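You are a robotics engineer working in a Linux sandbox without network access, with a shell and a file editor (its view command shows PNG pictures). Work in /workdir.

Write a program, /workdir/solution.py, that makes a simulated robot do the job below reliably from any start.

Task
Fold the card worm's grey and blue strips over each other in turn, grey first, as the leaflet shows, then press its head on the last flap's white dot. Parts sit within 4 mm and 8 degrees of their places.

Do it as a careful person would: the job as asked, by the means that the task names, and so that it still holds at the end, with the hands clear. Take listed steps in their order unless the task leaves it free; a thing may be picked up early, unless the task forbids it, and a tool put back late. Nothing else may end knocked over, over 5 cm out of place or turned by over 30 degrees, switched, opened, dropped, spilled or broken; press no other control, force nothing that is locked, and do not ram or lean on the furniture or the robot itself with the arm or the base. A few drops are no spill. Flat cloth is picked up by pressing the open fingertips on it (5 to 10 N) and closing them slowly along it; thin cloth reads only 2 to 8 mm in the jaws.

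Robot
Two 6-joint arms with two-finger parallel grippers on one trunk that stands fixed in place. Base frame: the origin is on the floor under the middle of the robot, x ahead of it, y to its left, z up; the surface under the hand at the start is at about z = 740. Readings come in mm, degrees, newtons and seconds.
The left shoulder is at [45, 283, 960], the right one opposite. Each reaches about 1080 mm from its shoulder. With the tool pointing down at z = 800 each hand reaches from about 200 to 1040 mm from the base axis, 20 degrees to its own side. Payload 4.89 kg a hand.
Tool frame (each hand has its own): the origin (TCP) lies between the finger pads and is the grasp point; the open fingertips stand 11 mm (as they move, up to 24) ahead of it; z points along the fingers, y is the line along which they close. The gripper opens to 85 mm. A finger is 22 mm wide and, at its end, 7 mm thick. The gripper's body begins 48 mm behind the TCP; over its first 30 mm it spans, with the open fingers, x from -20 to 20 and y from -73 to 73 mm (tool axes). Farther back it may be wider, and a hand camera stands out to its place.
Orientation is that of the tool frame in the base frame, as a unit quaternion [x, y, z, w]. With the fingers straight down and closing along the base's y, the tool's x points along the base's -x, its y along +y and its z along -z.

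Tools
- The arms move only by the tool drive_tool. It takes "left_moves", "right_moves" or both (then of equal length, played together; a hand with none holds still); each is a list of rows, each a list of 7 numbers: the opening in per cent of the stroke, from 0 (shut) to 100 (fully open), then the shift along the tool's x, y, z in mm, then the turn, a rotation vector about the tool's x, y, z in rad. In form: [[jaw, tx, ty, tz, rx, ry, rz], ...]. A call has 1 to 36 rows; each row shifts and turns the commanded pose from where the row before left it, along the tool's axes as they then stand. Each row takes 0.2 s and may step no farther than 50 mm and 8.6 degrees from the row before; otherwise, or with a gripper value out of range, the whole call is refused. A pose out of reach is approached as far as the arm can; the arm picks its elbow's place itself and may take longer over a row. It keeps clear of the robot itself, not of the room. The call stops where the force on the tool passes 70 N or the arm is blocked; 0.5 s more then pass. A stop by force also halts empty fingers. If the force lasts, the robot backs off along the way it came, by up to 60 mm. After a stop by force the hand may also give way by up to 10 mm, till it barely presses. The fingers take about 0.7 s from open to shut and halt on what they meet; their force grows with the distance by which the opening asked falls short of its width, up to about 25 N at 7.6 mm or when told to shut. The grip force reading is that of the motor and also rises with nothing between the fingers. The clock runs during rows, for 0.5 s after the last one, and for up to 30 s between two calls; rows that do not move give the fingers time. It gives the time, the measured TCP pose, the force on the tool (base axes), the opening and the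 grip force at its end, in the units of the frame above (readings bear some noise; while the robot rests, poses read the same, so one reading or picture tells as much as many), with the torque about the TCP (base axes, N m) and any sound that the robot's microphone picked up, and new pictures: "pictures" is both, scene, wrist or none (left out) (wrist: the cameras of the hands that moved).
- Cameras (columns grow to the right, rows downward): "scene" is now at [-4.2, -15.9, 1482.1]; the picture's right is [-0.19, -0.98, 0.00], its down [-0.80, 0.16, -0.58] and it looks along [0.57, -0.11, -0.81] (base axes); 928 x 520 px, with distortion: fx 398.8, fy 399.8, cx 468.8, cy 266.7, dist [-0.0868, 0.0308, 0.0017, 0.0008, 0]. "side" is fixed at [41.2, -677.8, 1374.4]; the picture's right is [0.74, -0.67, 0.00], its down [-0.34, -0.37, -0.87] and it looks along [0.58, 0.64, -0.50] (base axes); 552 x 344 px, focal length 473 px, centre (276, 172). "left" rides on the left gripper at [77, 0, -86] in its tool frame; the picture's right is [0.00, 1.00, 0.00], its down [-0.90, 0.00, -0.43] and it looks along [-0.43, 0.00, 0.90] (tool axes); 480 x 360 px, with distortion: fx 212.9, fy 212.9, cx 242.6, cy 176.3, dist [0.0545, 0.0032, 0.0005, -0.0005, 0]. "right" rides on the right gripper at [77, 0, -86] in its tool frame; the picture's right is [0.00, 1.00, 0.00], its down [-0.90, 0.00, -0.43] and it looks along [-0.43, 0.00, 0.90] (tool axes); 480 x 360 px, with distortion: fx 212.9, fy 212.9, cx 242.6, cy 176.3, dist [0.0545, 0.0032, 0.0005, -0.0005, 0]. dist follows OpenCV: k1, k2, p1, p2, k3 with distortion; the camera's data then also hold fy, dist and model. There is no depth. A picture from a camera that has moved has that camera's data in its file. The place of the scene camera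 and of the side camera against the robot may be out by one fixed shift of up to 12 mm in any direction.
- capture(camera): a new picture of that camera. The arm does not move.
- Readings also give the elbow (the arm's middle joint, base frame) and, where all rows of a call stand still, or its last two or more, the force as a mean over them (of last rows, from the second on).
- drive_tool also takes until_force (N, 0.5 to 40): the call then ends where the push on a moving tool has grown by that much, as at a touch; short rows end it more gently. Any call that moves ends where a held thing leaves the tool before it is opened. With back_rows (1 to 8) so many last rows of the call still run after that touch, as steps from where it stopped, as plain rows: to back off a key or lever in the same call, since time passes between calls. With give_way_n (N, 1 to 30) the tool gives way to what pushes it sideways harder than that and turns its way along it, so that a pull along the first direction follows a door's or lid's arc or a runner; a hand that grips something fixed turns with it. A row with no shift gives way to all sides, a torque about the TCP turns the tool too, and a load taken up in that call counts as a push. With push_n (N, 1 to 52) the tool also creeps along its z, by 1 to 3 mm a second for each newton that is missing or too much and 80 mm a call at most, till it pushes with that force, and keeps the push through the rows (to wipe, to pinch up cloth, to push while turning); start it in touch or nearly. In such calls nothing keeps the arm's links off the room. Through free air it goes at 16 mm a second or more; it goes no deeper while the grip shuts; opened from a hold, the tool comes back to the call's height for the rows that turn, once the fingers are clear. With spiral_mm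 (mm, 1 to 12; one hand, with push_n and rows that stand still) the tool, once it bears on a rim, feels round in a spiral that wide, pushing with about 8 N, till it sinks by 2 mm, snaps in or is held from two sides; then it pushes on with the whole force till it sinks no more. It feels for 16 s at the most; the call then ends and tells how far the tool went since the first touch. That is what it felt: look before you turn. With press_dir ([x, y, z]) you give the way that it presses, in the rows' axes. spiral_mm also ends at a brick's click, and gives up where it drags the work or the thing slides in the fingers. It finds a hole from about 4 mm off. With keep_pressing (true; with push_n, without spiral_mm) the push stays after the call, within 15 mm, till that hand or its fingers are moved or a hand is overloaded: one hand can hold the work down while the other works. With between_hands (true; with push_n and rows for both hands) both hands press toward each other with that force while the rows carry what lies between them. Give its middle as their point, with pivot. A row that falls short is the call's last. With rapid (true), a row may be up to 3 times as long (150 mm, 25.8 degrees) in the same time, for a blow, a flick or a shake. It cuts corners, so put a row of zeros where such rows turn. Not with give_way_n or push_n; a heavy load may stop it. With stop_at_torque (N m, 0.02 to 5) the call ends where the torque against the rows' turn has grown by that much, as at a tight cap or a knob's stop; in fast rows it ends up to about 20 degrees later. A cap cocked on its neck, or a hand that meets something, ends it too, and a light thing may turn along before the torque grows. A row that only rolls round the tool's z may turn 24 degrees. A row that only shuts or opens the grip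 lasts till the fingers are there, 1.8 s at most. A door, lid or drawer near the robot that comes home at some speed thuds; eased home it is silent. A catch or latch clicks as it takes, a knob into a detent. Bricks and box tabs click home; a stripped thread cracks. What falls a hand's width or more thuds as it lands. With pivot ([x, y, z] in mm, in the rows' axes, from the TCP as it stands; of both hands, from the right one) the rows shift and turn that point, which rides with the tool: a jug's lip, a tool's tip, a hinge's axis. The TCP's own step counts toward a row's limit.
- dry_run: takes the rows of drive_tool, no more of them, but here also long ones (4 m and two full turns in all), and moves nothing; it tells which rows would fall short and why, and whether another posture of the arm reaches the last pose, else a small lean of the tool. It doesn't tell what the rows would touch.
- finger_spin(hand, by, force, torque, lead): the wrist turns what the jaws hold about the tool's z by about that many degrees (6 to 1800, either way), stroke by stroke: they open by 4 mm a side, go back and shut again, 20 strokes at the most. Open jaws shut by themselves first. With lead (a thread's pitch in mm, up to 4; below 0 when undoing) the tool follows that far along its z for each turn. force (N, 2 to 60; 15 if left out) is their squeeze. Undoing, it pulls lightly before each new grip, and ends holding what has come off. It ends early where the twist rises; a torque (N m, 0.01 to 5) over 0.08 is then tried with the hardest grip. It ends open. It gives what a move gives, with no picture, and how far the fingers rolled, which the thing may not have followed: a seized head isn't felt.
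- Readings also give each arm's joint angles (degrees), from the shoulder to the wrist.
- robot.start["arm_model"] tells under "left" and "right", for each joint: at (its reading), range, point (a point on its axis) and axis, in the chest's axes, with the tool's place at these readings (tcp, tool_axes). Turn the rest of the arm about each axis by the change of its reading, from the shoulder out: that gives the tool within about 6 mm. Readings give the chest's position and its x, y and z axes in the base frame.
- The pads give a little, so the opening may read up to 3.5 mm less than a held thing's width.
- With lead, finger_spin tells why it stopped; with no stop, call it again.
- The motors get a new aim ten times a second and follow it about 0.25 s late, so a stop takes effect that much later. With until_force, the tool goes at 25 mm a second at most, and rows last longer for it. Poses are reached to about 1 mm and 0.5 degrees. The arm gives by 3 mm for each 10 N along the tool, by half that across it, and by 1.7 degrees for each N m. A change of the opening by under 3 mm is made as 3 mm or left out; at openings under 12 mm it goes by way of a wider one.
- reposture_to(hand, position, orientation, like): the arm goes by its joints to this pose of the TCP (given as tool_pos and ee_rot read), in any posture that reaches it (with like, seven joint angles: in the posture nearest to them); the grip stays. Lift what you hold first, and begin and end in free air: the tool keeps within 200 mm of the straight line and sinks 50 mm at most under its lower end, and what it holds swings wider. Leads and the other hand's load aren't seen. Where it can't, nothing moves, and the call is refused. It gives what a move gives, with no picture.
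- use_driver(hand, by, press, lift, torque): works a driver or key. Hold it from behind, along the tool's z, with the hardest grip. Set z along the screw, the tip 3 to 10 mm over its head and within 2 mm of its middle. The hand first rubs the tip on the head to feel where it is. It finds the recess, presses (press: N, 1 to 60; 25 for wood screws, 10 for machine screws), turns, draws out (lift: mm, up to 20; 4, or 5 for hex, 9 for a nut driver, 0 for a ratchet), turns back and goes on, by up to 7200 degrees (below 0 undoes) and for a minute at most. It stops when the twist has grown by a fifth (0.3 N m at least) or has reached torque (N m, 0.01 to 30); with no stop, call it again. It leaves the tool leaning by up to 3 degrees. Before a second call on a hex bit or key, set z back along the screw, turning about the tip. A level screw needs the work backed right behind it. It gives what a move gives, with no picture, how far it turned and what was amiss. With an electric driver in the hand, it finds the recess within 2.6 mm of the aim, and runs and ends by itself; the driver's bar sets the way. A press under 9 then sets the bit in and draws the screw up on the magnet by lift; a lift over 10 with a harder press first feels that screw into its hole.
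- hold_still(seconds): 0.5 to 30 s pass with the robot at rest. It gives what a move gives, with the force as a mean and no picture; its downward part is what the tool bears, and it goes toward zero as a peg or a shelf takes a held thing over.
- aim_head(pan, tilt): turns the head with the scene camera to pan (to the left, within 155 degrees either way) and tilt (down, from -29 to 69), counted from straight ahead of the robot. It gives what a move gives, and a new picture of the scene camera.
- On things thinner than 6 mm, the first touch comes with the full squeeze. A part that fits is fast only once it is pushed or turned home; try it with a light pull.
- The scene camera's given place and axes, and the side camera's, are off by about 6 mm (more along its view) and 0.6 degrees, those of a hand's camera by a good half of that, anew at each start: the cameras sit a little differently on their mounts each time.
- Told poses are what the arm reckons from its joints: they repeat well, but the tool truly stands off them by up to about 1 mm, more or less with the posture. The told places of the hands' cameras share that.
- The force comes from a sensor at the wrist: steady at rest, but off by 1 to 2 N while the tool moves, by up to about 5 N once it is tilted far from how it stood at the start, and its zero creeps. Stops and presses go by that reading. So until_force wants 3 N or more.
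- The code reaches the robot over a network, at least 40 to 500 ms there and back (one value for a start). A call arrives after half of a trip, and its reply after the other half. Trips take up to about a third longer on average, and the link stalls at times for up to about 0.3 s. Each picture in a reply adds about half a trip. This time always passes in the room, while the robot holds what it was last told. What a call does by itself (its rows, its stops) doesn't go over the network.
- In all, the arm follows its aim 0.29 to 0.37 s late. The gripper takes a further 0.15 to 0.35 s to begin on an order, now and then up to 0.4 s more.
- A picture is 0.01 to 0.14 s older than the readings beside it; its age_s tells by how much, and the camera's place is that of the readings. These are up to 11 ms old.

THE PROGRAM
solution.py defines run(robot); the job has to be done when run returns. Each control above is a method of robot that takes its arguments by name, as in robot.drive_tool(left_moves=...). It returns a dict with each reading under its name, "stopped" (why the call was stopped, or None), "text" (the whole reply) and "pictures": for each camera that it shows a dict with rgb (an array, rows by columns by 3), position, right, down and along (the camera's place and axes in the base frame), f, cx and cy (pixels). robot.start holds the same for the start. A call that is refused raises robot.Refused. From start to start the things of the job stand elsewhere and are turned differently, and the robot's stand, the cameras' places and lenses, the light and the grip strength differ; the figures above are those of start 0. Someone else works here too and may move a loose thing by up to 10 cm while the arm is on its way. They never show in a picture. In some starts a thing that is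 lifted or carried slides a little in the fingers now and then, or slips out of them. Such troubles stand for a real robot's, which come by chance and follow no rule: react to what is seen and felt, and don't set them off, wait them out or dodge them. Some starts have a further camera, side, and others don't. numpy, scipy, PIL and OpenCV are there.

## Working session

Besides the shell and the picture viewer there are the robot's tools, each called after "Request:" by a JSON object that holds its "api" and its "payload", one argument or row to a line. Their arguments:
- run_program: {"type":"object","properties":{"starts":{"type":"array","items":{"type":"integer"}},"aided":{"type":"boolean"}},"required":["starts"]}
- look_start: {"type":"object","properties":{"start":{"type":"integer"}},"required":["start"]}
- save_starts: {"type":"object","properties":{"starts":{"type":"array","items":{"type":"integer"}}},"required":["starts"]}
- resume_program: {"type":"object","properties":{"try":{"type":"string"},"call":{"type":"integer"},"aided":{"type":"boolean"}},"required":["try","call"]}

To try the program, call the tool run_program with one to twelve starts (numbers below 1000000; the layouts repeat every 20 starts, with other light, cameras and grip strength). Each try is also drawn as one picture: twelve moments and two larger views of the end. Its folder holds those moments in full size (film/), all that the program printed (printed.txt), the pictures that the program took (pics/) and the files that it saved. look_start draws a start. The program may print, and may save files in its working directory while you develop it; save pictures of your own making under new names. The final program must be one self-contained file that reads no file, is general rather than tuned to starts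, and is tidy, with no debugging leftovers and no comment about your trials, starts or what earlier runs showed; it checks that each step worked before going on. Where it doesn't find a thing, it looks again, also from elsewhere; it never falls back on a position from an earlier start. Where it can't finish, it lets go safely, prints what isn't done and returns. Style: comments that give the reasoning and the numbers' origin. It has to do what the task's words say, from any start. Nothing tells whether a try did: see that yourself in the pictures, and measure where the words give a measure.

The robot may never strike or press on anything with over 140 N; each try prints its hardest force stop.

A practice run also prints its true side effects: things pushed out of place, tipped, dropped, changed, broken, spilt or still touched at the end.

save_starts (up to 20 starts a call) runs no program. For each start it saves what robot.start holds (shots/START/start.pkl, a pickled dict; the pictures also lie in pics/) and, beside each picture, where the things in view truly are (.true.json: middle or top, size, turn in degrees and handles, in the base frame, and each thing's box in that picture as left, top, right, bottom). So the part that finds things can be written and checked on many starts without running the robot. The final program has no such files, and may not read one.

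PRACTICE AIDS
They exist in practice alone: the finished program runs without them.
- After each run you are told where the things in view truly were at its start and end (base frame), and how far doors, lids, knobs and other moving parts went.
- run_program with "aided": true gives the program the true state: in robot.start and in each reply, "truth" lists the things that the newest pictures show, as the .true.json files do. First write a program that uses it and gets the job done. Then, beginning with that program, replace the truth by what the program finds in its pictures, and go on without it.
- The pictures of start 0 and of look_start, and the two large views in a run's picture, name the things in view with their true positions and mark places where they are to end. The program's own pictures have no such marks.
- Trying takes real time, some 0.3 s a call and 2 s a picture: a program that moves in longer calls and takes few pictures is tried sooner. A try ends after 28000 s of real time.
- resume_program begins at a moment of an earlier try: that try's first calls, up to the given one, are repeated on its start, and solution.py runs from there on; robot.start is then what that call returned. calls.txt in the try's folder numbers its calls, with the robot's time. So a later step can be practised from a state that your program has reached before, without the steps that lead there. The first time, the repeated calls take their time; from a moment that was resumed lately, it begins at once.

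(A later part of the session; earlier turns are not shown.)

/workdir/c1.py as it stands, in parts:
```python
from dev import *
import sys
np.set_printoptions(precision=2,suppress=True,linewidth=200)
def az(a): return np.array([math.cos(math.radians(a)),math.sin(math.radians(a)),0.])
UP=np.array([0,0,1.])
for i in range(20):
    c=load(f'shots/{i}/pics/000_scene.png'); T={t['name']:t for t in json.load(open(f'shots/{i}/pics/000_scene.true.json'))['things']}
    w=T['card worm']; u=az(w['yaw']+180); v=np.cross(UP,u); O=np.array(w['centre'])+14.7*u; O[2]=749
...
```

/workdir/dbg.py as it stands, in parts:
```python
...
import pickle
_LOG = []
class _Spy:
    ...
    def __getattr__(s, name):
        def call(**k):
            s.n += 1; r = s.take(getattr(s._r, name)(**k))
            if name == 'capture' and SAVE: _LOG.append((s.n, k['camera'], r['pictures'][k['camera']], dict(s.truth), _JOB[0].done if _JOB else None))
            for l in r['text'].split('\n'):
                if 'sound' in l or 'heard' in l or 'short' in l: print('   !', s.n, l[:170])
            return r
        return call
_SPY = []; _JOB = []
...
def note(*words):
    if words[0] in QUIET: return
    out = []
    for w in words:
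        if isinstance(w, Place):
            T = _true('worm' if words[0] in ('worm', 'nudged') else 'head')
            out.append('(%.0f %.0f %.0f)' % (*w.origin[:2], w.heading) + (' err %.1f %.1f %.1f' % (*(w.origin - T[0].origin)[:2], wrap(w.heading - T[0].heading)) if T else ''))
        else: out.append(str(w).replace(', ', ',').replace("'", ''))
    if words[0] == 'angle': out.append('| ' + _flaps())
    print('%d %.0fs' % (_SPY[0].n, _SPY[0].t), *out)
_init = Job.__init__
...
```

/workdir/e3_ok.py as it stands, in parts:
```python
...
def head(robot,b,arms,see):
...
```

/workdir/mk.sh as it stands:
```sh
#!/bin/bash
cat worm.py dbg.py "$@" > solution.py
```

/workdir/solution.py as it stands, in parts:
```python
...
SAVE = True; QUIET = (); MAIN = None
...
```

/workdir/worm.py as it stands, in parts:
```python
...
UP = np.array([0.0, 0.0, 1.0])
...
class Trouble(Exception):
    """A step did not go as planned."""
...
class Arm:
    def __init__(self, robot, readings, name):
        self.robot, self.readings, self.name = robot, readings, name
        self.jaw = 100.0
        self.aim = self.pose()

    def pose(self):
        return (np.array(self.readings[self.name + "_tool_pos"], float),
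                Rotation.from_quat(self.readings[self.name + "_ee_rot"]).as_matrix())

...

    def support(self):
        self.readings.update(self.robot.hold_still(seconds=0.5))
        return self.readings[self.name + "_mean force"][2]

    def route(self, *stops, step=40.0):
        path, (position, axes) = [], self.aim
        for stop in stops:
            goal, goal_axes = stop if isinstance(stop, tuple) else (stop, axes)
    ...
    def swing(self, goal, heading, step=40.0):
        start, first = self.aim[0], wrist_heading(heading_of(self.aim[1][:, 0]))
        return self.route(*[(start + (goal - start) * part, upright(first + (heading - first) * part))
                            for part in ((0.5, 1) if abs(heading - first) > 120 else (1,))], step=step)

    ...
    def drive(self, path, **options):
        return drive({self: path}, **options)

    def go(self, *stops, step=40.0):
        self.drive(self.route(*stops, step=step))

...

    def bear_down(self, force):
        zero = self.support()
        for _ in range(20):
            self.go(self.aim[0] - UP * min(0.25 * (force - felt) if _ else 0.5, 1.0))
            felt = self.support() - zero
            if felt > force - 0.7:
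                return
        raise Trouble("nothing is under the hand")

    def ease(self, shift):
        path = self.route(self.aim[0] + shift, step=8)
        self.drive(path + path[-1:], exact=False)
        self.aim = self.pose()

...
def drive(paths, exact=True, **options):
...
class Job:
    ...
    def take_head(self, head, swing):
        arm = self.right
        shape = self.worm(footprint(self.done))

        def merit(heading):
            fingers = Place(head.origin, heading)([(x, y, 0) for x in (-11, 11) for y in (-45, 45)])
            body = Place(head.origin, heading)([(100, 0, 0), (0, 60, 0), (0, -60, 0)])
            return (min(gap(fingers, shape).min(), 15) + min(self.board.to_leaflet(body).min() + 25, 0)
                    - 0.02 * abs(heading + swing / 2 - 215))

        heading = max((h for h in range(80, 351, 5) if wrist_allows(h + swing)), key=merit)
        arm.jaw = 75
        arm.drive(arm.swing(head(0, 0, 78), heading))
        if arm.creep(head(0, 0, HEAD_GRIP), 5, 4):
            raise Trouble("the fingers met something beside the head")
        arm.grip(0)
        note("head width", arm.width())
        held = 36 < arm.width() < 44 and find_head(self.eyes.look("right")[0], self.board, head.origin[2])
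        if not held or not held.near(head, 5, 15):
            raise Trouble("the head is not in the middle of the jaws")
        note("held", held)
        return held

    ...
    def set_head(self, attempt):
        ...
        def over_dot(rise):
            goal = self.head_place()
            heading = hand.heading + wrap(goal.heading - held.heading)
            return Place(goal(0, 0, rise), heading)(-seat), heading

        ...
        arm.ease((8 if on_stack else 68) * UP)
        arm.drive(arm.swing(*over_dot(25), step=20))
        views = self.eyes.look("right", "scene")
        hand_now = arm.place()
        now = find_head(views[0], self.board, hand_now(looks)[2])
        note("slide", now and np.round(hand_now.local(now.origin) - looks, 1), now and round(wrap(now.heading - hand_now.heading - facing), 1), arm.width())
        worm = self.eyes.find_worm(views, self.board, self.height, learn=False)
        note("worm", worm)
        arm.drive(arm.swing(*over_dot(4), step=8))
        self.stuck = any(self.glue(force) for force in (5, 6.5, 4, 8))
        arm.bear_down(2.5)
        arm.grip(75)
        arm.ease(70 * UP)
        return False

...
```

```bash
cd /workdir; cat runs/022_start5/printed.txt | head -150
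```

```text
13 20s fit [(r,74),(s,68),(r,73),(s,76)] 3.0 0.14
21 36s head [np.float64(1.9),np.float64(5.2)] 22.0
21 36s head (463 8 62) err -0.1 -0.2 0.5
24 43s head width 40.0
26 44s head [np.float64(8.7),np.float64(1.6)] 22.2
26 44s held (462 9 62) err 0.0 0.8 -0.2
39 68s fit [(r,62),(s,52)] 0.3 0.2
39 68s worm (454 -167 278) err -0.1 -0.4 -0.2
42 76s leaf width 72.4
55 106s head [np.float64(1.6),np.float64(5.5)] 22.3
55 106s head (607 70 62) err -0.3 0.2 0.1
58 114s head width 40.4
60 116s head [np.float64(8.6),np.float64(1.8)] 22.0
60 116s held (607 69 61) err 0.4 0.5 -1.3
77 147s fit [(r,82),(s,65),(r,83),(s,47)] 4.8 0.16
81 158s hold -1.2
90 181s raised
96 193s hold -1.0
100 202s crease 0.4
109 214s fit [(s,55),(l,69),(r,61)] 16.9 0.58
109 214s worm (497 2 133) err -0.5 1.0 -2.5
109 214s angle 186.0 0.8 else 0.35 | 184 1 2 0 1 0 0
113 225s hold -2.1
122 248s raised
128 261s hold -1.6
132 270s crease 0.4
141 282s fit [(s,61),(l,70),(r,70)] 7.1 0.38
141 282s worm (498 1 135) err -1.2 0.5 0.2
141 282s angle 185.0 0.76 else 0.48 | 184 179 2 1 1 0 0
145 293s hold -1.8
154 317s raised
160 330s hold -1.8
164 338s crease 0.3
173 350s fit [(s,46),(l,42),(r,57)] 4.8 0.45
173 350s worm (498 1 134) err -0.5 0.8 -1.0
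173 350s angle 173.0 1.0 else 0.67 | 179 179 171 1 1 0 0
177 361s hold -2.4
186 384s raised
192 398s hold -1.7
196 406s crease -0.1
205 418s fit [(s,51),(l,67),(r,66)] 14.2 0.27
205 418s worm (499 0 135) err -0.6 0.4 0.1
205 418s angle 166.0 0.96 else 0.38 | 179 178 177 166 1 0 0
209 429s hold -1.7
218 454s raised
224 467s hold -1.0
228 475s crease -0.9
237 488s fit [(s,50),(l,73),(r,49)] 4.3 0.45
237 488s worm (500 1 135) err -0.7 0.9 -0.3
237 488s angle 185.0 0.96 else 0.62 | 179 178 178 177 174 0 0
241 498s hold -2.2
250 521s raised
256 535s hold -1.5
260 543s crease -0.7
269 555s fit [(s,65),(l,79),(r,59)] 5.4 0.33
269 555s worm (500 1 135) err -0.7 1.4 -1.2
269 555s angle 169.0 0.99 else 0.69 | 179 178 178 177 176 169 0
273 566s hold -2.8
282 589s raised
288 602s hold -1.8
292 611s crease 0.1
301 623s fit [(s,65),(l,70),(r,69)] 4.5 0.5
301 623s worm (501 1 134) err -0.1 0.9 -2.3
301 623s angle 162.0 1.0 else 0.7 | 179 178 178 177 177 176 164
314 646s fit [(r,76),(s,91),(r,91),(s,74)] 3.6 0.34
317 653s head [np.float64(2.0),np.float64(5.5)] 22.0
317 653s head (499 -192 61) err 0.6 -0.1 -0.5
320 663s head width 40.4
322 664s head [np.float64(6.6),np.float64(1.4)] 21.9
322 664s held (496 -193 62) err -1.8 -1.4 -0.3
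327 673s head [np.float64(6.7),np.float64(1.2)] 21.8
327 673s slide [0.8 0.2 0. ] -0.1 40.4
327 673s fit [(r,77),(s,85)] 0.8 0.22
327 673s worm (501 1 136) err -0.1 1.0 -0.4
329 680s touch 0.2 [0.9,-0.4,0.7]
330 683s pressed [-0.46,-1.31,5.75]
335 687s fit [(r,66),(s,76)] 0.8 0.28
335 687s nudged (495 7 136) err -0.5 1.1 -0.3 [ 7.9 -0.7  0. ]
END 181 181 181 181 181 181 181 head [1.6 1.1] z [787.0, 834.0] yaw -1.0 tilt 1 t 700.5
```

```bash
cd /workdir && python - <<'E'
s=open('worm.py').read()
old=s[s.index("    def bear_down(self, force):"):s.index("    def ease(self, shift):")]
new='''    def bear_down(self, force, zero):
        for _ in range(25):
            missing = force - (self.support() - zero)
            if missing < 0.7:
                return
            self.go(self.aim[0] - UP * min(0.25 * missing, 1.0))
        raise Trouble("nothing is under the hand")

'''
s=s.replace(old,new)
s=s.replace('''        arm.jaw = 75
        arm.drive(arm.swing(head(0, 0, 78), heading))
''','''        arm.jaw = 75
        arm.drive(arm.swing(head(0, 0, 78), heading))
        arm.tare()
''')
s=s.replace('''    def support(self):
        self.readings.update(self.robot.hold_still(seconds=0.5))
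        return self.readings[self.name + "_mean force"][2]
''','''    def support(self):
        self.readings.update(self.robot.hold_still(seconds=0.5))
        return self.readings[self.name + "_mean force"][2] - self.zero

    def tare(self):
        self.zero += self.support()
''')
s=s.replace("def bear_down(self, force, zero):","def bear_down(self, force):").replace("missing = force - (self.support() - zero)","missing = force - self.support()")
s=s.replace('''        self.jaw = 100.0
        self.aim = self.pose()
''','''        self.jaw, self.zero = 100.0, 0.0
        self.aim = self.pose()
''')
s=s.replace('''        arm.drive(arm.swing(*over_dot(4), step=8))
''','''        arm.drive(arm.swing(*over_dot(4), step=8))
        arm.tare()
''')
open('worm.py','w').write(s)
E
cat > q1.py <<'E'
QUIET = ('tips', 'fit', 'head width', 'leaf width', 'held', 'hold', 'crease'); SAVE = True
E
./mk.sh q1.py; python -c "import ast;ast.parse(open('solution.py').read())"
```

```text
(no output)
```

Request:
{"api": "run_program", "payload": {
  "starts": [14,16,17,18],
  "aided": true
}}

```text
start 14: the program ran to its end; ended at 663 s after 386 calls; force stops 0; side effects: none; picture: runs/025_start14/film.png
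truly, at the start (base frame, mm): card worm middle [434.0, -79.0, 762.0], turned -92.0 degrees; worm head middle [263.0, 57.0, 772.0], turned 147.0 degrees; blue tape gun middle [563.0, 327.0, 769.0], turned 5.0 degrees; card worm last grey flap middle [440.0, 125.0, 766.0], turned to -0.0 degrees (shut -180.0, open 0.0); concertina leaflet middle [639.0, -41.0, 882.0], turned -92.0 degrees; card worm third grey flap middle [438.0, 70.0, 769.0], turned to -0.0 degrees (shut 180.0, open 0.0); card worm second grey flap middle [437.0, 25.0, 771.0], turned to -0.6 degrees (shut -180.0, open 0.0); card worm first grey flap middle [436.0, -20.0, 773.0], turned to -2.1 degrees (shut 180.0, open 0.0); concertina project board middle [480.0, -36.0, 744.0], turned -92.0 degrees; brown carton right wall middle [540.0, 535.0, 745.0], turned to 2.0 degrees (shut 90.0, open 0.0); brown carton right top flap middle [630.0, 535.0, 745.0], turned to -0.0 degrees (shut 90.0, open 0.0); card worm first blue flap middle [389.0, -63.0, 774.0], turned to -0.5 degrees (shut 180.0, open 0.0); brown carton right bottom flap middle [450.0, 535.0, 745.0], turned to -0.0 degrees (shut 90.0, open 0.0)
truly, at the end (base frame, mm): card worm middle [383.0, -9.0, 762.0], turned -45.0 degrees; worm head middle [372.0, 1.0, 810.0], turned -40.0 degrees; brown carton right bottom flap middle [450.0, 535.0, 745.0], turned to -0.0 degrees (shut 90.0, open 0.0); brown carton back bottom flap middle [446.0, 570.0, 752.0], turned to 0.0 degrees (shut 90.0, open 0.0); blue tape gun middle [563.0, 327.0, 769.0], turned 5.0 degrees; brown carton right wall middle [540.0, 535.0, 745.0], turned to 2.0 degrees (shut 90.0, open 0.0); brown carton back wall middle [540.0, 570.0, 752.0], turned to 178.0 degrees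 (shut 90.0, open 0.0); brown carton right top flap middle [630.0, 535.0, 745.0], turned to -0.0 degrees (shut 90.0, open 0.0); brown carton back top flap middle [634.0, 570.0, 752.0], turned to 0.0 degrees (shut 90.0, open 0.0); brown carton front bottom flap middle [446.0, 740.0, 742.0], turned to 0.0 degrees (shut 90.0, open 0.0); card worm third blue flap middle [382.0, 10.0, 785.0], turned to 180.6 degrees (shut 180.0, open 0.0); card worm last grey flap middle [366.0, 8.0, 786.0], turned to -181.4 degrees (shut -180.0, open 0.0)
truly, parts that move: card worm last grey flap turns from -180 (shut) to 0 (open) degrees: -0 at the start, -181.8 to 0.1 on the way, -181.4 at the end; card worm third grey flap turns from 180 (shut) to 0 (open) degrees: -0 at the start, -0.8 to 181.4 on the way, 180.8 at the end; card worm second grey flap turns from -180 (shut) to 0 (open) degrees: -0.6 at the start, -181.1 to 1.8 on the way, -180.7 at the end; card worm first grey flap turns from 180 (shut) to 0 (open) degrees: -2.1 at the start, -2.1 to 184 on the way, 180.7 at the end; brown carton right wall turns from 90 (shut) to 0 (open) degrees: 2 at the start, 2 to 2 on the way, 2 at the end; brown carton right top flap turns from 90 (shut) to 0 (open) degrees: -0 at the start, -0 to -0 on the way, -0 at the end; card worm first blue flap turns from 180 (shut) to 0 (open) degrees: -0.5 at the start, -0.6 to 181 on the way, 180.7 at the end; brown carton right bottom flap turns from 90 (shut) to 0 (open) degrees: -0 at the start, -0 to -0 on the way, -0 at the end
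6 12s board 748.7 116
16 27s worm (435 -65 88) err 0.5 -0.7 -0.1
23 39s head (264 57 56) err 0.6 -0.2 -0.8
42 68s worm (435 -65 89) err 0.2 -0.7 0.6
61 102s worm (372 0 135) err 0.4 0.1 -0.3
68 115s worm (372 -0 134) err 0.2 -0.6 -0.7
95 164s worm (373 -0 134) err 0.4 -0.5 -0.8
95 164s angle 185.0 0.74 else 0.45 | 184 1 2 0 0 0 0
102 176s worm (373 -1 135) err 0.6 -1.0 0.1
129 226s worm (373 0 135) err 0.1 -0.2 0.2
129 226s angle 187.0 0.74 else 0.51 | 184 180 2 1 0 0 0
136 238s worm (373 0 134) err 0.1 -0.3 -1.3
163 288s worm (372 -0 134) err 0.7 -0.4 -0.7
163 288s angle 165.0 1.0 else 0.58 | 179 179 165 1 1 0 0
170 301s worm (372 0 135) err 0.8 -0.2 -0.0
197 351s worm (373 0 135) err -0.0 -0.3 0.2
197 351s angle 166.0 0.97 else 0.43 | 179 178 177 166 1 0 0
204 364s worm (372 -0 134) err -0.3 -0.6 -0.8
231 413s worm (373 0 135) err -0.2 -0.3 -0.2
231 413s angle 178.0 0.92 else 0.6 | 179 178 178 177 174 0 0
238 426s worm (374 -1 135) err 0.1 -1.1 0.3
265 476s worm (373 0 135) err 0.5 -0.9 0.3
265 476s angle 167.0 0.99 else 0.7 | 179 178 178 177 176 169 0
272 488s worm (373 0 134) err 0.1 -1.1 -0.9
299 539s worm (372 -0 135) err -0.2 -0.4 0.0
299 539s angle 161.0 1.0 else 0.7 | 179 178 178 177 177 176 164
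311 556s worm (373 0 135) err 0.0 -0.2 -0.0
318 568s head (373 -195 60) err 0.3 -0.7 -0.5
329 588s slide [ 7.5 -0.2  0. ] 5.0 37.9
329 588s worm (373 0 135) err 0.0 -0.0 0.2
338 598s pressed 6.2
343 605s nudged (373 2 135) err -0.1 0.2 0.2 [ 1.  -0.9  0. ]
357 620s pressed 6.2
362 627s nudged (369 6 135) err -0.1 0.5 0.1 [ 6.9 -1.1  0. ]
384 658s worm (373 1 135) err 0.3 -0.5 0.0
384 658s head (372 1 -130) err 0.3 -0.3 -0.3
384 658s seat [0.3 0.5] 4.6
END 181 181 181 181 181 181 181 head [0.1 0.7] z [787.0, 834.0] yaw 5.0 tilt 1 t 662.9

start 16: the program ran to its end; ended at 717 s after 400 calls; force stops 0; side effects: none; picture: runs/025_start16/film.png
truly, at the start (base frame, mm): card worm middle [505.0, -145.0, 762.0], turned -89.0 degrees; worm head middle [417.0, 31.0, 772.0], turned 97.0 degrees; card worm last grey flap middle [501.0, 59.0, 766.0], turned to -0.0 degrees (shut -180.0, open 0.0); card worm third grey flap middle [502.0, 5.0, 769.0], turned to -0.0 degrees (shut 180.0, open 0.0); card worm second grey flap middle [503.0, -40.0, 771.0], turned to -0.7 degrees (shut -180.0, open 0.0); concertina leaflet middle [740.0, -86.0, 882.0], turned -93.0 degrees; card worm first grey flap middle [504.0, -85.0, 773.0], turned to -2.2 degrees (shut 180.0, open 0.0); card worm first blue flap middle [460.0, -131.0, 773.0], turned to -0.6 degrees (shut 180.0, open 0.0); card worm second blue flap middle [415.0, -132.0, 773.0], turned to -0.0 degrees (shut -180.0, open 0.0); concertina project board middle [581.0, -78.0, 744.0], turned -93.0 degrees; blue tape gun middle [664.0, 277.0, 769.0], turned 5.0 degrees; card worm third blue flap middle [357.0, -133.0, 772.0], turned to -0.0 degrees (shut 180.0, open 0.0)
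truly, at the end (base frame, mm): card worm middle [490.0, -8.0, 762.0], turned -42.0 degrees; worm head middle [480.0, 1.0, 810.0], turned -42.0 degrees; brown carton right bottom flap middle [550.0, 485.0, 745.0], turned to -0.0 degrees (shut 90.0, open 0.0); brown carton back bottom flap middle [546.0, 520.0, 752.0], turned to 0.0 degrees (shut 90.0, open 0.0); brown carton right wall middle [640.0, 485.0, 745.0], turned to 2.0 degrees (shut 90.0, open 0.0); brown carton back wall middle [640.0, 520.0, 752.0], turned to 178.0 degrees (shut 90.0, open 0.0); blue tape gun middle [664.0, 277.0, 769.0], turned 5.0 degrees; brown carton front bottom flap middle [546.0, 690.0, 742.0], turned to 0.0 degrees (shut 90.0, open 0.0); brown carton right top flap middle [730.0, 485.0, 745.0], turned to -0.0 degrees (shut 90.0, open 0.0); brown carton left bottom flap middle [550.0, 725.0, 749.0], turned to 0.0 degrees (shut 90.0, open 0.0); brown carton back top flap middle [734.0, 520.0, 752.0], turned to 0.0 degrees (shut 90.0, open 0.0)
truly, parts that move: card worm last grey flap turns from -180 (shut) to 0 (open) degrees: -0 at the start, -181.7 to 0.3 on the way, -181.4 at the end; card worm third grey flap turns from 180 (shut) to 0 (open) degrees: -0 at the start, -1.6 to 181.3 on the way, 180.8 at the end; card worm second grey flap turns from -180 (shut) to 0 (open) degrees: -0.7 at the start, -181 to 2.2 on the way, -180.7 at the end; card worm first grey flap turns from 180 (shut) to 0 (open) degrees: -2.2 at the start, -2.2 to 184 on the way, 180.7 at the end; card worm first blue flap turns from 180 (shut) to 0 (open) degrees: -0.6 at the start, -0.6 to 181 on the way, 180.7 at the end; card worm second blue flap turns from -180 (shut) to 0 (open) degrees: -0 at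 the start, -181.8 to 1 on the way, -181.3 at the end; card worm third blue flap turns from 180 (shut) to 0 (open) degrees: -0 at the start, -0.3 to 180.9 on the way, 180.7 at the end; brown carton right bottom flap turns from 90 (shut) to 0 (open) degrees: -0 at the start, -0 to -0 on the way, -0 at the end
6 13s board 748.9 93
16 29s worm (504 -130 91) err -0.3 -0.0 0.1
23 42s head (417 31 7) err 0.3 -0.1 0.4
42 74s worm (505 -131 91) err -0.2 -0.2 0.1
61 112s worm (473 1 135) err -0.8 0.0 0.1
68 126s worm (472 0 135) err -1.4 -0.9 -0.5
95 177s worm (474 1 135) err 0.1 -0.5 0.1
95 177s angle 187.0 0.78 else 0.38 | 184 1 2 0 1 0 0
102 190s worm (474 1 135) err -1.0 -0.8 0.1
129 242s worm (476 1 138) err -0.1 -0.4 0.6
129 242s angle 181.0 0.72 else 0.49 | 184 176 2 1 1 0 0
136 255s worm (476 1 136) err 0.0 -0.2 -0.6
163 308s worm (476 1 138) err -0.2 -0.4 0.6
163 308s angle 171.0 1.0 else 0.53 | 179 179 171 1 1 0 1
170 322s worm (476 0 137) err -0.6 -0.9 0.3
197 374s worm (477 0 138) err -0.9 -0.9 0.5
197 374s angle 166.0 0.96 else 0.42 | 179 178 177 166 1 0 1
204 387s worm (477 0 137) err -0.9 -0.6 0.2
231 439s worm (479 0 137) err -0.2 -0.8 -0.1
231 439s angle 185.0 0.92 else 0.62 | 179 178 178 177 174 0 0
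238 452s worm (479 -1 139) err -0.2 -0.7 1.9
265 505s worm (480 1 138) err -0.2 0.2 0.1
265 505s angle 167.0 1.0 else 0.7 | 179 178 178 177 176 169 0
272 519s worm (480 1 137) err -0.3 0.0 -1.1
299 571s worm (480 1 138) err -0.1 0.0 0.1
299 571s angle 161.0 1.0 else 0.71 | 179 178 178 177 177 176 164
311 590s worm (480 1 138) err 0.1 0.2 0.1
318 603s head (464 -254 8) err -0.4 -0.3 -0.4
329 621s slide [-0.   0.2  0. ] -0.2 40.3
329 621s worm (480 1 138) err 0.3 0.1 0.2
348 644s pressed -0.4
353 652s nudged (480 1 138) err 0.1 -0.1 0.1 [-0.1  0.2  0. ]
373 675s pressed -0.3
378 683s nudged (474 5 138) err -0.6 -0.4 -0.0 [7.2 0.6 0. ]
398 712s worm (479 1 138) err -0.0 -0.4 -0.1
398 712s head (479 1 228) err -0.8 0.2 -0.2
398 712s seat [-0.3  0.1] -0.1
END 181 181 181 181 181 181 181 head [-1.2  0. ] z [787.0, 834.0] yaw 0.0 tilt 1 t 717.0

start 17: the program ran to its end; ended at 773 s after 413 calls; force stops 0; side effects: none; picture: runs/025_start17/film.png
truly, at the start (base frame, mm): card worm middle [482.0, -97.0, 762.0], turned -93.0 degrees; worm head middle [391.0, 57.0, 772.0], turned -106.0 degrees; concertina leaflet middle [652.0, -63.0, 882.0], turned -88.0 degrees; card worm last grey flap middle [491.0, 107.0, 766.0], turned to -0.0 degrees (shut -180.0, open 0.0); card worm third grey flap middle [489.0, 52.0, 769.0], turned to -0.0 degrees (shut 180.0, open 0.0); card worm second grey flap middle [487.0, 7.0, 771.0], turned to -0.7 degrees (shut -180.0, open 0.0); blue tape gun middle [564.0, 277.0, 769.0], turned 5.0 degrees; card worm first grey flap middle [484.0, -38.0, 773.0], turned to -2.2 degrees (shut 180.0, open 0.0); card worm first blue flap middle [437.0, -80.0, 773.0], turned to -0.6 degrees (shut 180.0, open 0.0);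 concertina project board middle [494.0, -69.0, 744.0], turned -88.0 degrees; card worm second blue flap middle [392.0, -78.0, 773.0], turned to -0.0 degrees (shut -180.0, open 0.0); card worm third blue flap middle [335.0, -76.0, 772.0], turned to -0.0 degrees (shut 180.0, open 0.0)
truly, at the end (base frame, mm): card worm middle [400.0, -10.0, 762.0], turned -46.0 degrees; worm head middle [389.0, 0.0, 810.0], turned -46.0 degrees; brown carton right bottom flap middle [450.0, 485.0, 745.0], turned to -0.0 degrees (shut 90.0, open 0.0); brown carton back bottom flap middle [446.0, 520.0, 752.0], turned to 0.0 degrees (shut 90.0, open 0.0); brown carton right wall middle [540.0, 485.0, 745.0], turned to 2.0 degrees (shut 90.0, open 0.0); brown carton back wall middle [540.0, 520.0, 752.0], turned to 178.0 degrees (shut 90.0, open 0.0); blue tape gun middle [564.0, 277.0, 769.0], turned 5.0 degrees; brown carton right top flap middle [630.0, 485.0, 745.0], turned to -0.0 degrees (shut 90.0, open 0.0); brown carton back top flap middle [634.0, 520.0, 752.0], turned to 0.0 degrees (shut 90.0, open 0.0); brown carton front bottom flap middle [446.0, 690.0, 742.0], turned to 0.0 degrees (shut 90.0, open 0.0); brown carton left bottom flap middle [450.0, 725.0, 749.0], turned to 0.0 degrees (shut 90.0, open 0.0); concertina project board middle [495.0, -69.0, 744.0], turned -88.0 degrees; brown carton left wall middle [540.0, 725.0, 749.0], turned to 2.0 degrees (shut 90.0, open 0.0); card worm third blue flap middle [398.0, 9.0, 785.0], turned to 180.7 degrees (shut 180.0, open 0.0); card worm last grey flap middle [383.0, 7.0, 786.0], turned to -181.4 degrees (shut -180.0, open 0.0)
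truly, parts that move: card worm last grey flap turns from -180 (shut) to 0 (open) degrees: -0 at the start, -181.7 to 0.1 on the way, -181.4 at the end; card worm third grey flap turns from 180 (shut) to 0 (open) degrees: -0 at the start, -1.7 to 181.4 on the way, 180.8 at the end; card worm second grey flap turns from -180 (shut) to 0 (open) degrees: -0.7 at the start, -181.1 to 1.8 on the way, -180.7 at the end; card worm first grey flap turns from 180 (shut) to 0 (open) degrees: -2.2 at the start, -2.2 to 184 on the way, 180.7 at the end; card worm first blue flap turns from 180 (shut) to 0 (open) degrees: -0.6 at the start, -0.6 to 181 on the way, 180.7 at the end; card worm second blue flap turns from -180 (shut) to 0 (open) degrees: -0 at the start, -181.8 to 0.6 on the way, -181.3 at the end; card worm third blue flap turns from 180 (shut) to 0 (open) degrees: -0 at the start, -0 to 180.9 on the way, 180.7 at the end; brown carton right bottom flap turns from 90 (shut) to 0 (open) degrees: -0 at the start, -0 to -0 on the way, -0 at the end
6 13s board 748.8 134
16 30s worm (482 -82 87) err -0.7 -0.1 0.5
23 43s head (391 57 163) err 0.3 -0.5 -0.6
42 77s worm (482 -83 88) err -0.7 -0.4 0.7
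61 116s worm (385 1 134) err -0.8 0.3 -0.0
68 130s worm (385 0 134) err -0.8 -0.2 -0.3
95 184s worm (386 0 134) err -0.8 -0.4 -0.4
95 184s angle 187.0 0.74 else 0.46 | 184 1 2 0 0 0 0
102 199s worm (386 -0 134) err -0.4 -0.8 -0.2
129 253s worm (386 1 134) err -0.4 0.0 0.2
129 253s angle 188.0 0.74 else 0.54 | 184 179 2 1 0 0 0
136 268s worm (387 1 133) err -0.2 0.1 -0.8
163 322s worm (387 1 133) err 0.0 0.1 -0.6
163 322s angle 172.0 1.0 else 0.57 | 179 178 171 1 2 0 0
170 337s worm (387 0 134) err -0.0 -0.3 0.1
197 392s worm (387 0 134) err -0.6 -0.4 0.2
197 392s angle 166.0 0.96 else 0.46 | 179 178 177 166 1 0 0
204 406s worm (387 0 134) err -0.8 -0.3 -0.3
231 461s worm (388 0 134) err -0.3 -0.4 0.4
231 461s angle 180.0 0.93 else 0.63 | 179 178 178 177 174 0 0
238 475s worm (389 -0 134) err 0.0 -0.6 0.1
265 530s worm (389 -0 135) err 0.2 -0.8 0.6
265 530s angle 167.0 1.0 else 0.72 | 179 178 178 177 176 169 0
272 545s worm (389 -0 133) err -0.1 -0.7 -0.8
299 599s worm (388 -0 134) err -0.3 -0.8 0.5
299 599s angle 160.0 1.0 else 0.66 | 179 178 178 177 177 176 164
311 621s worm (388 -0 134) err -0.3 -0.7 0.4
318 635s head (387 -193 -196) err 0.2 0.0 -0.0
329 654s slide [-0.3  0.1  0. ] 1.7 40.3
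329 654s worm (389 0 135) err -0.3 -0.5 0.5
344 674s pressed -0.5
349 681s nudged (389 1 135) err 0.0 -0.1 0.7 [ 0.2 -0.7  0. ]
365 701s pressed -0.5
370 709s nudged (389 1 134) err -0.5 0.2 0.2 [ 0.1 -1.2  0. ]
380 722s pressed -0.3
385 730s nudged (383 6 135) err -0.4 -0.1 1.2 [ 8.3 -1.   0. ]
411 768s worm (389 -0 134) err -0.9 -0.6 0.4
411 768s head (388 -0 -136) err -0.8 -0.3 -0.1
411 768s seat [0.3 0.7] -0.5
END 181 181 181 181 181 181 181 head [0.1 1. ] z [787.0, 834.0] yaw 0.0 tilt 1 t 773.0

start 18: the program ran to its end; ended at 815 s after 413 calls; force stops 1, the hardest at 70 N; side effects: none; picture: runs/025_start18/film.png
truly, at the start (base frame, mm): card worm middle [404.0, -134.0, 762.0], turned -105.0 degrees; worm head middle [264.0, 77.0, 772.0], turned -113.0 degrees; concertina leaflet middle [634.0, -64.0, 882.0], turned -91.0 degrees; card worm last grey flap middle [456.0, 64.0, 766.0], turned to -0.0 degrees (shut -180.0, open 0.0); card worm third grey flap middle [442.0, 11.0, 769.0], turned to -0.0 degrees (shut 180.0, open 0.0); blue tape gun middle [564.0, 277.0, 769.0], turned 5.0 degrees; card worm second grey flap middle [431.0, -32.0, 771.0], turned to -0.7 degrees (shut -180.0, open 0.0); concertina project board middle [475.0, -61.0, 744.0], turned -91.0 degrees; card worm first grey flap middle [419.0, -76.0, 773.0], turned to -2.2 degrees (shut 180.0, open 0.0); card worm first blue flap middle [364.0, -108.0, 773.0], turned to -0.6 degrees (shut 180.0, open 0.0); card worm second blue flap middle [321.0, -97.0, 773.0], turned to -0.0 degrees (shut -180.0, open 0.0); card worm third blue flap middle [265.0, -82.0, 772.0], turned to -0.0 degrees (shut 180.0, open 0.0)
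truly, at the end (base frame, mm): card worm middle [381.0, -9.0, 762.0], turned -44.0 degrees; worm head middle [369.0, 1.0, 810.0], turned -44.0 degrees; brown carton right bottom flap middle [450.0, 485.0, 745.0], turned to -0.0 degrees (shut 90.0, open 0.0); brown carton back bottom flap middle [446.0, 520.0, 752.0], turned to 0.0 degrees (shut 90.0, open 0.0); brown carton right wall middle [540.0, 485.0, 745.0], turned to 2.0 degrees (shut 90.0, open 0.0); brown carton back wall middle [540.0, 520.0, 752.0], turned to 178.0 degrees (shut 90.0, open 0.0); blue tape gun middle [564.0, 277.0, 769.0], turned 5.0 degrees; brown carton back top flap middle [634.0, 520.0, 752.0], turned to 0.0 degrees (shut 90.0, open 0.0); brown carton front bottom flap middle [446.0, 690.0, 742.0], turned to 0.0 degrees (shut 90.0, open 0.0); brown carton left bottom flap middle [450.0, 725.0, 749.0], turned to 0.0 degrees (shut 90.0, open 0.0); concertina project board middle [475.0, -61.0, 744.0], turned -91.0 degrees; brown carton left wall middle [540.0, 725.0, 749.0], turned to 2.0 degrees (shut 90.0, open 0.0); card worm third blue flap middle [379.0, 10.0, 785.0], turned to 180.7 degrees (shut 180.0, open 0.0); card worm last grey flap middle [363.0, 8.0, 786.0], turned to -181.4 degrees (shut -180.0, open 0.0); concertina leaflet middle [634.0, -64.0, 882.0], turned -91.0 degrees
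truly, parts that move: card worm last grey flap turns from -180 (shut) to 0 (open) degrees: -0 at the start, -181.6 to 0.1 on the way, -181.4 at the end; card worm third grey flap turns from 180 (shut) to 0 (open) degrees: -0 at the start, -1.6 to 181.3 on the way, 180.8 at the end; card worm second grey flap turns from -180 (shut) to 0 (open) degrees: -0.7 at the start, -181 to 2 on the way, -180.7 at the end; card worm first grey flap turns from 180 (shut) to 0 (open) degrees: -2.2 at the start, -2.2 to 184 on the way, 180.7 at the end; card worm first blue flap turns from 180 (shut) to 0 (open) degrees: -0.6 at the start, -0.7 to 181 on the way, 180.7 at the end; card worm second blue flap turns from -180 (shut) to 0 (open) degrees: -0 at the start, -181.8 to 0.7 on the way, -181.3 at the end; card worm third blue flap turns from 180 (shut) to 0 (open) degrees: -0 at the start, -0.3 to 180.9 on the way, 180.7 at the end; brown carton right bottom flap turns from 90 (shut) to 0 (open) degrees: -0 at the start, -0 to -0 on the way, -0 at the end
6 14s board 748.8 111
16 32s worm (408 -119 75) err 0.2 0.4 0.2
23 46s head (263 77 -203) err -0.8 0.1 0.1
42 81s worm (408 -119 75) err -0.1 0.5 0.5
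61 122s worm (366 1 135) err -0.8 0.3 -0.1
68 137s worm (365 0 134) err -1.3 -0.1 -0.6
95 194s worm (367 0 135) err -0.4 0.1 0.3
95 194s angle 186.0 0.76 else 0.44 | 184 1 2 0 0 0 0
102 209s worm (368 -0 135) err 0.1 -0.6 -0.4
129 266s worm (368 -0 136) err -0.6 -0.3 0.2
129 266s angle 186.0 0.71 else 0.49 | 184 177 2 0 0 0 0
136 282s worm (367 -0 135) err -1.2 -0.3 -1.3
163 339s worm (367 0 135) err -0.2 0.2 -0.9
163 339s angle 172.0 1.0 else 0.59 | 179 179 171 0 2 0 1
170 354s worm (367 -1 137) err -0.3 -0.9 0.9
197 411s worm (368 -0 136) err -0.3 -0.7 0.1
197 411s angle 166.0 0.96 else 0.44 | 179 178 177 166 1 0 1
204 427s worm (367 0 136) err -1.1 0.2 -0.3
231 484s worm (369 -0 135) err -0.4 -0.3 -1.0
231 484s angle 176.0 0.93 else 0.58 | 179 178 178 177 174 0 0
238 499s worm (370 -1 137) err 0.2 -0.9 0.6
265 556s worm (369 0 137) err 0.0 -0.2 0.8
265 556s angle 168.0 0.99 else 0.71 | 179 178 178 177 176 169 0
272 572s worm (369 0 135) err -0.3 0.1 -0.8
299 629s worm (369 0 136) err -0.6 0.0 -0.0
299 629s angle 161.0 1.0 else 0.69 | 179 178 178 177 177 176 164
311 651s worm (369 0 136) err -0.2 0.2 0.3
318 666s head (338 -238 -203) err 0.1 0.1 -0.1
329 687s slide [-0.1 -0.2  0. ] 1.5 40.5
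329 687s worm (369 1 136) err -0.3 0.4 -0.0
344 708s pressed -0.2
349 716s nudged (370 0 135) err 0.1 0.2 -0.8 [-0.2 -0.2  0. ]
365 738s pressed -0.3
370 746s nudged (369 1 135) err -0.2 0.1 -1.1 [ 0.5 -0.7  0. ]
380 760s pressed 0.0
385 768s nudged (364 6 135) err -0.1 -0.1 -0.9 [ 7.4 -0.8  0. ]
411 808s worm (370 1 136) err -0.8 0.1 0.1
411 808s head (369 1 -135) err 0.1 -0.1 -0.6
411 808s seat [0.1 0.7] -0.7
END 181 181 181 181 181 181 181 head [0.9 1.1] z [787.0, 834.0] yaw 0.0 tilt 1 t 813.9
```

```bash
cd /workdir && ls runs/025_start18; grep -n -i "stop\|70" runs/025_start18/calls.txt | head -20; sed -n 325,392p runs/025_start18/calls.txt | cut -c1-220
```

```text
calls.txt
film
film.png
log.pkl
pics
printed.txt
solution.py
34:34 70.7 s drive_tool
70:70 141.3 s drive_tool
170:170 354.8 s capture
270:270 570.5 s drive_tool
338:338 700.3 s hold_still
339:339 701.5 s drive_tool
340:340 702.8 s hold_still
341:341 704.0 s drive_tool
342:342 705.3 s hold_still
343:343 706.5 s drive_tool
344:344 707.9 s hold_still
370:370 746.0 s capture
386:386 770.1 s drive_tool
325 681.7 s drive_tool
326 685.3 s drive_tool
327 686.6 s hold_still
328 687.0 s capture
329 687.5 s capture
330 689.9 s drive_tool
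331 691.3 s hold_still
332 692.6 s hold_still
333 693.8 s drive_tool
334 695.2 s hold_still
335 696.4 s drive_tool
336 697.7 s hold_still
337 698.9 s drive_tool
338 700.3 s hold_still
339 701.5 s drive_tool
340 702.8 s hold_still
341 704.0 s drive_tool
342 705.3 s hold_still
343 706.5 s drive_tool
344 707.9 s hold_still
345 711.7 s hold_still
346 713.1 s drive_tool
347 714.7 s drive_tool
348 716.0 s hold_still
349 716.4 s capture
350 718.4 s drive_tool
351 719.8 s hold_still
352 721.0 s drive_tool
353 722.3 s hold_still
354 723.5 s drive_tool
355 724.8 s hold_still
356 726.0 s drive_tool
357 727.4 s hold_still
358 728.6 s drive_tool
359 729.9 s hold_still
360 731.1 s drive_tool
361 732.5 s hold_still
362 733.6 s drive_tool
363 735.0 s hold_still
364 736.2 s drive_tool
365 737.5 s hold_still
366 741.4 s hold_still
367 742.8 s drive_tool
368 744.4 s drive_tool
369 745.7 s hold_still
370 746.0 s capture
371 748.1 s drive_tool
372 749.4 s hold_still
373 750.6 s drive_tool
374 751.9 s hold_still
375 753.1 s drive_tool
376 754.5 s hold_still
377 755.6 s drive_tool
378 757.0 s hold_still
379 758.2 s drive_tool
380 759.5 s hold_still
381 763.4 s hold_still
382 764.8 s drive_tool
383 766.4 s drive_tool
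384 767.8 s hold_still
385 768.1 s capture
386 770.1 s drive_tool
387 771.5 s hold_still
388 772.7 s drive_tool
389 774.1 s hold_still
390 775.2 s drive_tool
391 776.6 s hold_still
392 777.8 s drive_tool
```

View /workdir/runs/025_start18/film.png

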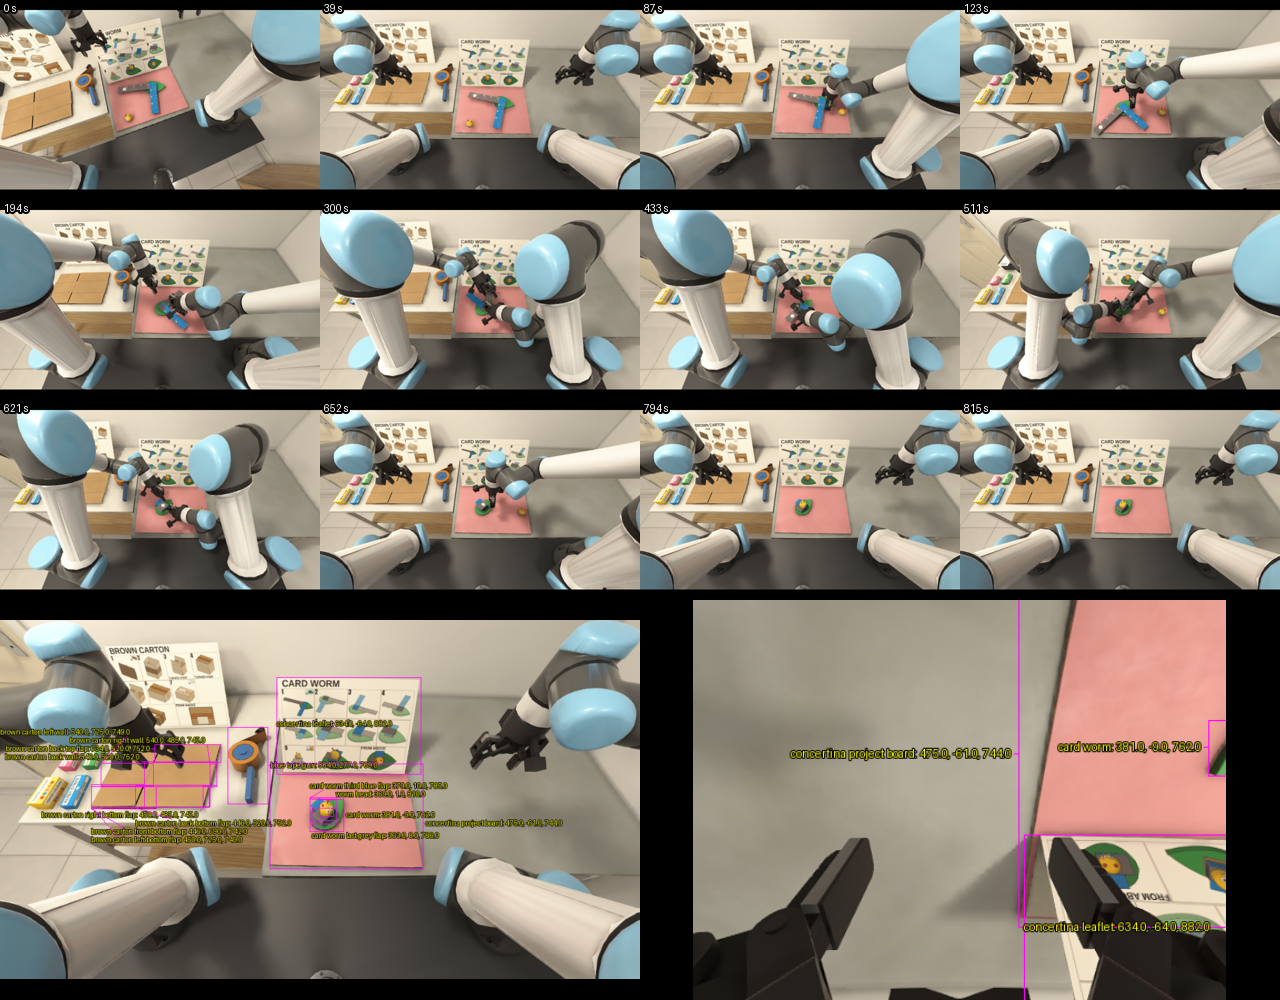

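```bash
cd /workdir && python - <<'E'
s=open('dbg.py').read()
s=s.replace("""            for l in r['text'].split('\\n'):
""","""            import sys
            _TRACE.write('%d %.1f %s %s %s | %s | L %s %s w%.1f | R %s %s w%.1f | %s\\n' % (s.n, s.t, name, '<'.join(f.f_code.co_name for f in [sys._getframe(i) for i in range(1, 5)]), ','.join(a if 'moves' in a else '%s=%s' % (a, k[a]) for a in k if a != 'press_dir'), r.get('stopped'), r.get('left_tool_pos'), r.get('left_ft_force'), r.get('left_grip_width', 0), r.get('right_tool_pos'), r.get('right_ft_force'), r.get('right_grip_width', 0), r.get('right_mean force'))); _TRACE.flush()
            for l in r['text'].split('\\n'):
""")
s=s.replace("_LOG = []","_LOG = []; _TRACE = open('trace.txt', 'w')")
s=s.replace("    if words[0] in QUIET: return\n","")
s=s.replace("    print('%d %.0fs' % (_SPY[0].n, _SPY[0].t), *out)","    print('   #', *out, file=_TRACE)\n    if words[0] not in QUIET: print('%d %.0fs' % (_SPY[0].n, _SPY[0].t), *out)")
open('dbg.py','w').write(s)
E
cat > q1.py <<'E'
QUIET = ('tips', 'fit', 'head width', 'leaf width', 'held', 'hold', 'crease', 'worm', 'angle', 'board', 'head'); SAVE = True
E
./mk.sh q1.py
```

```text
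(no output)
```

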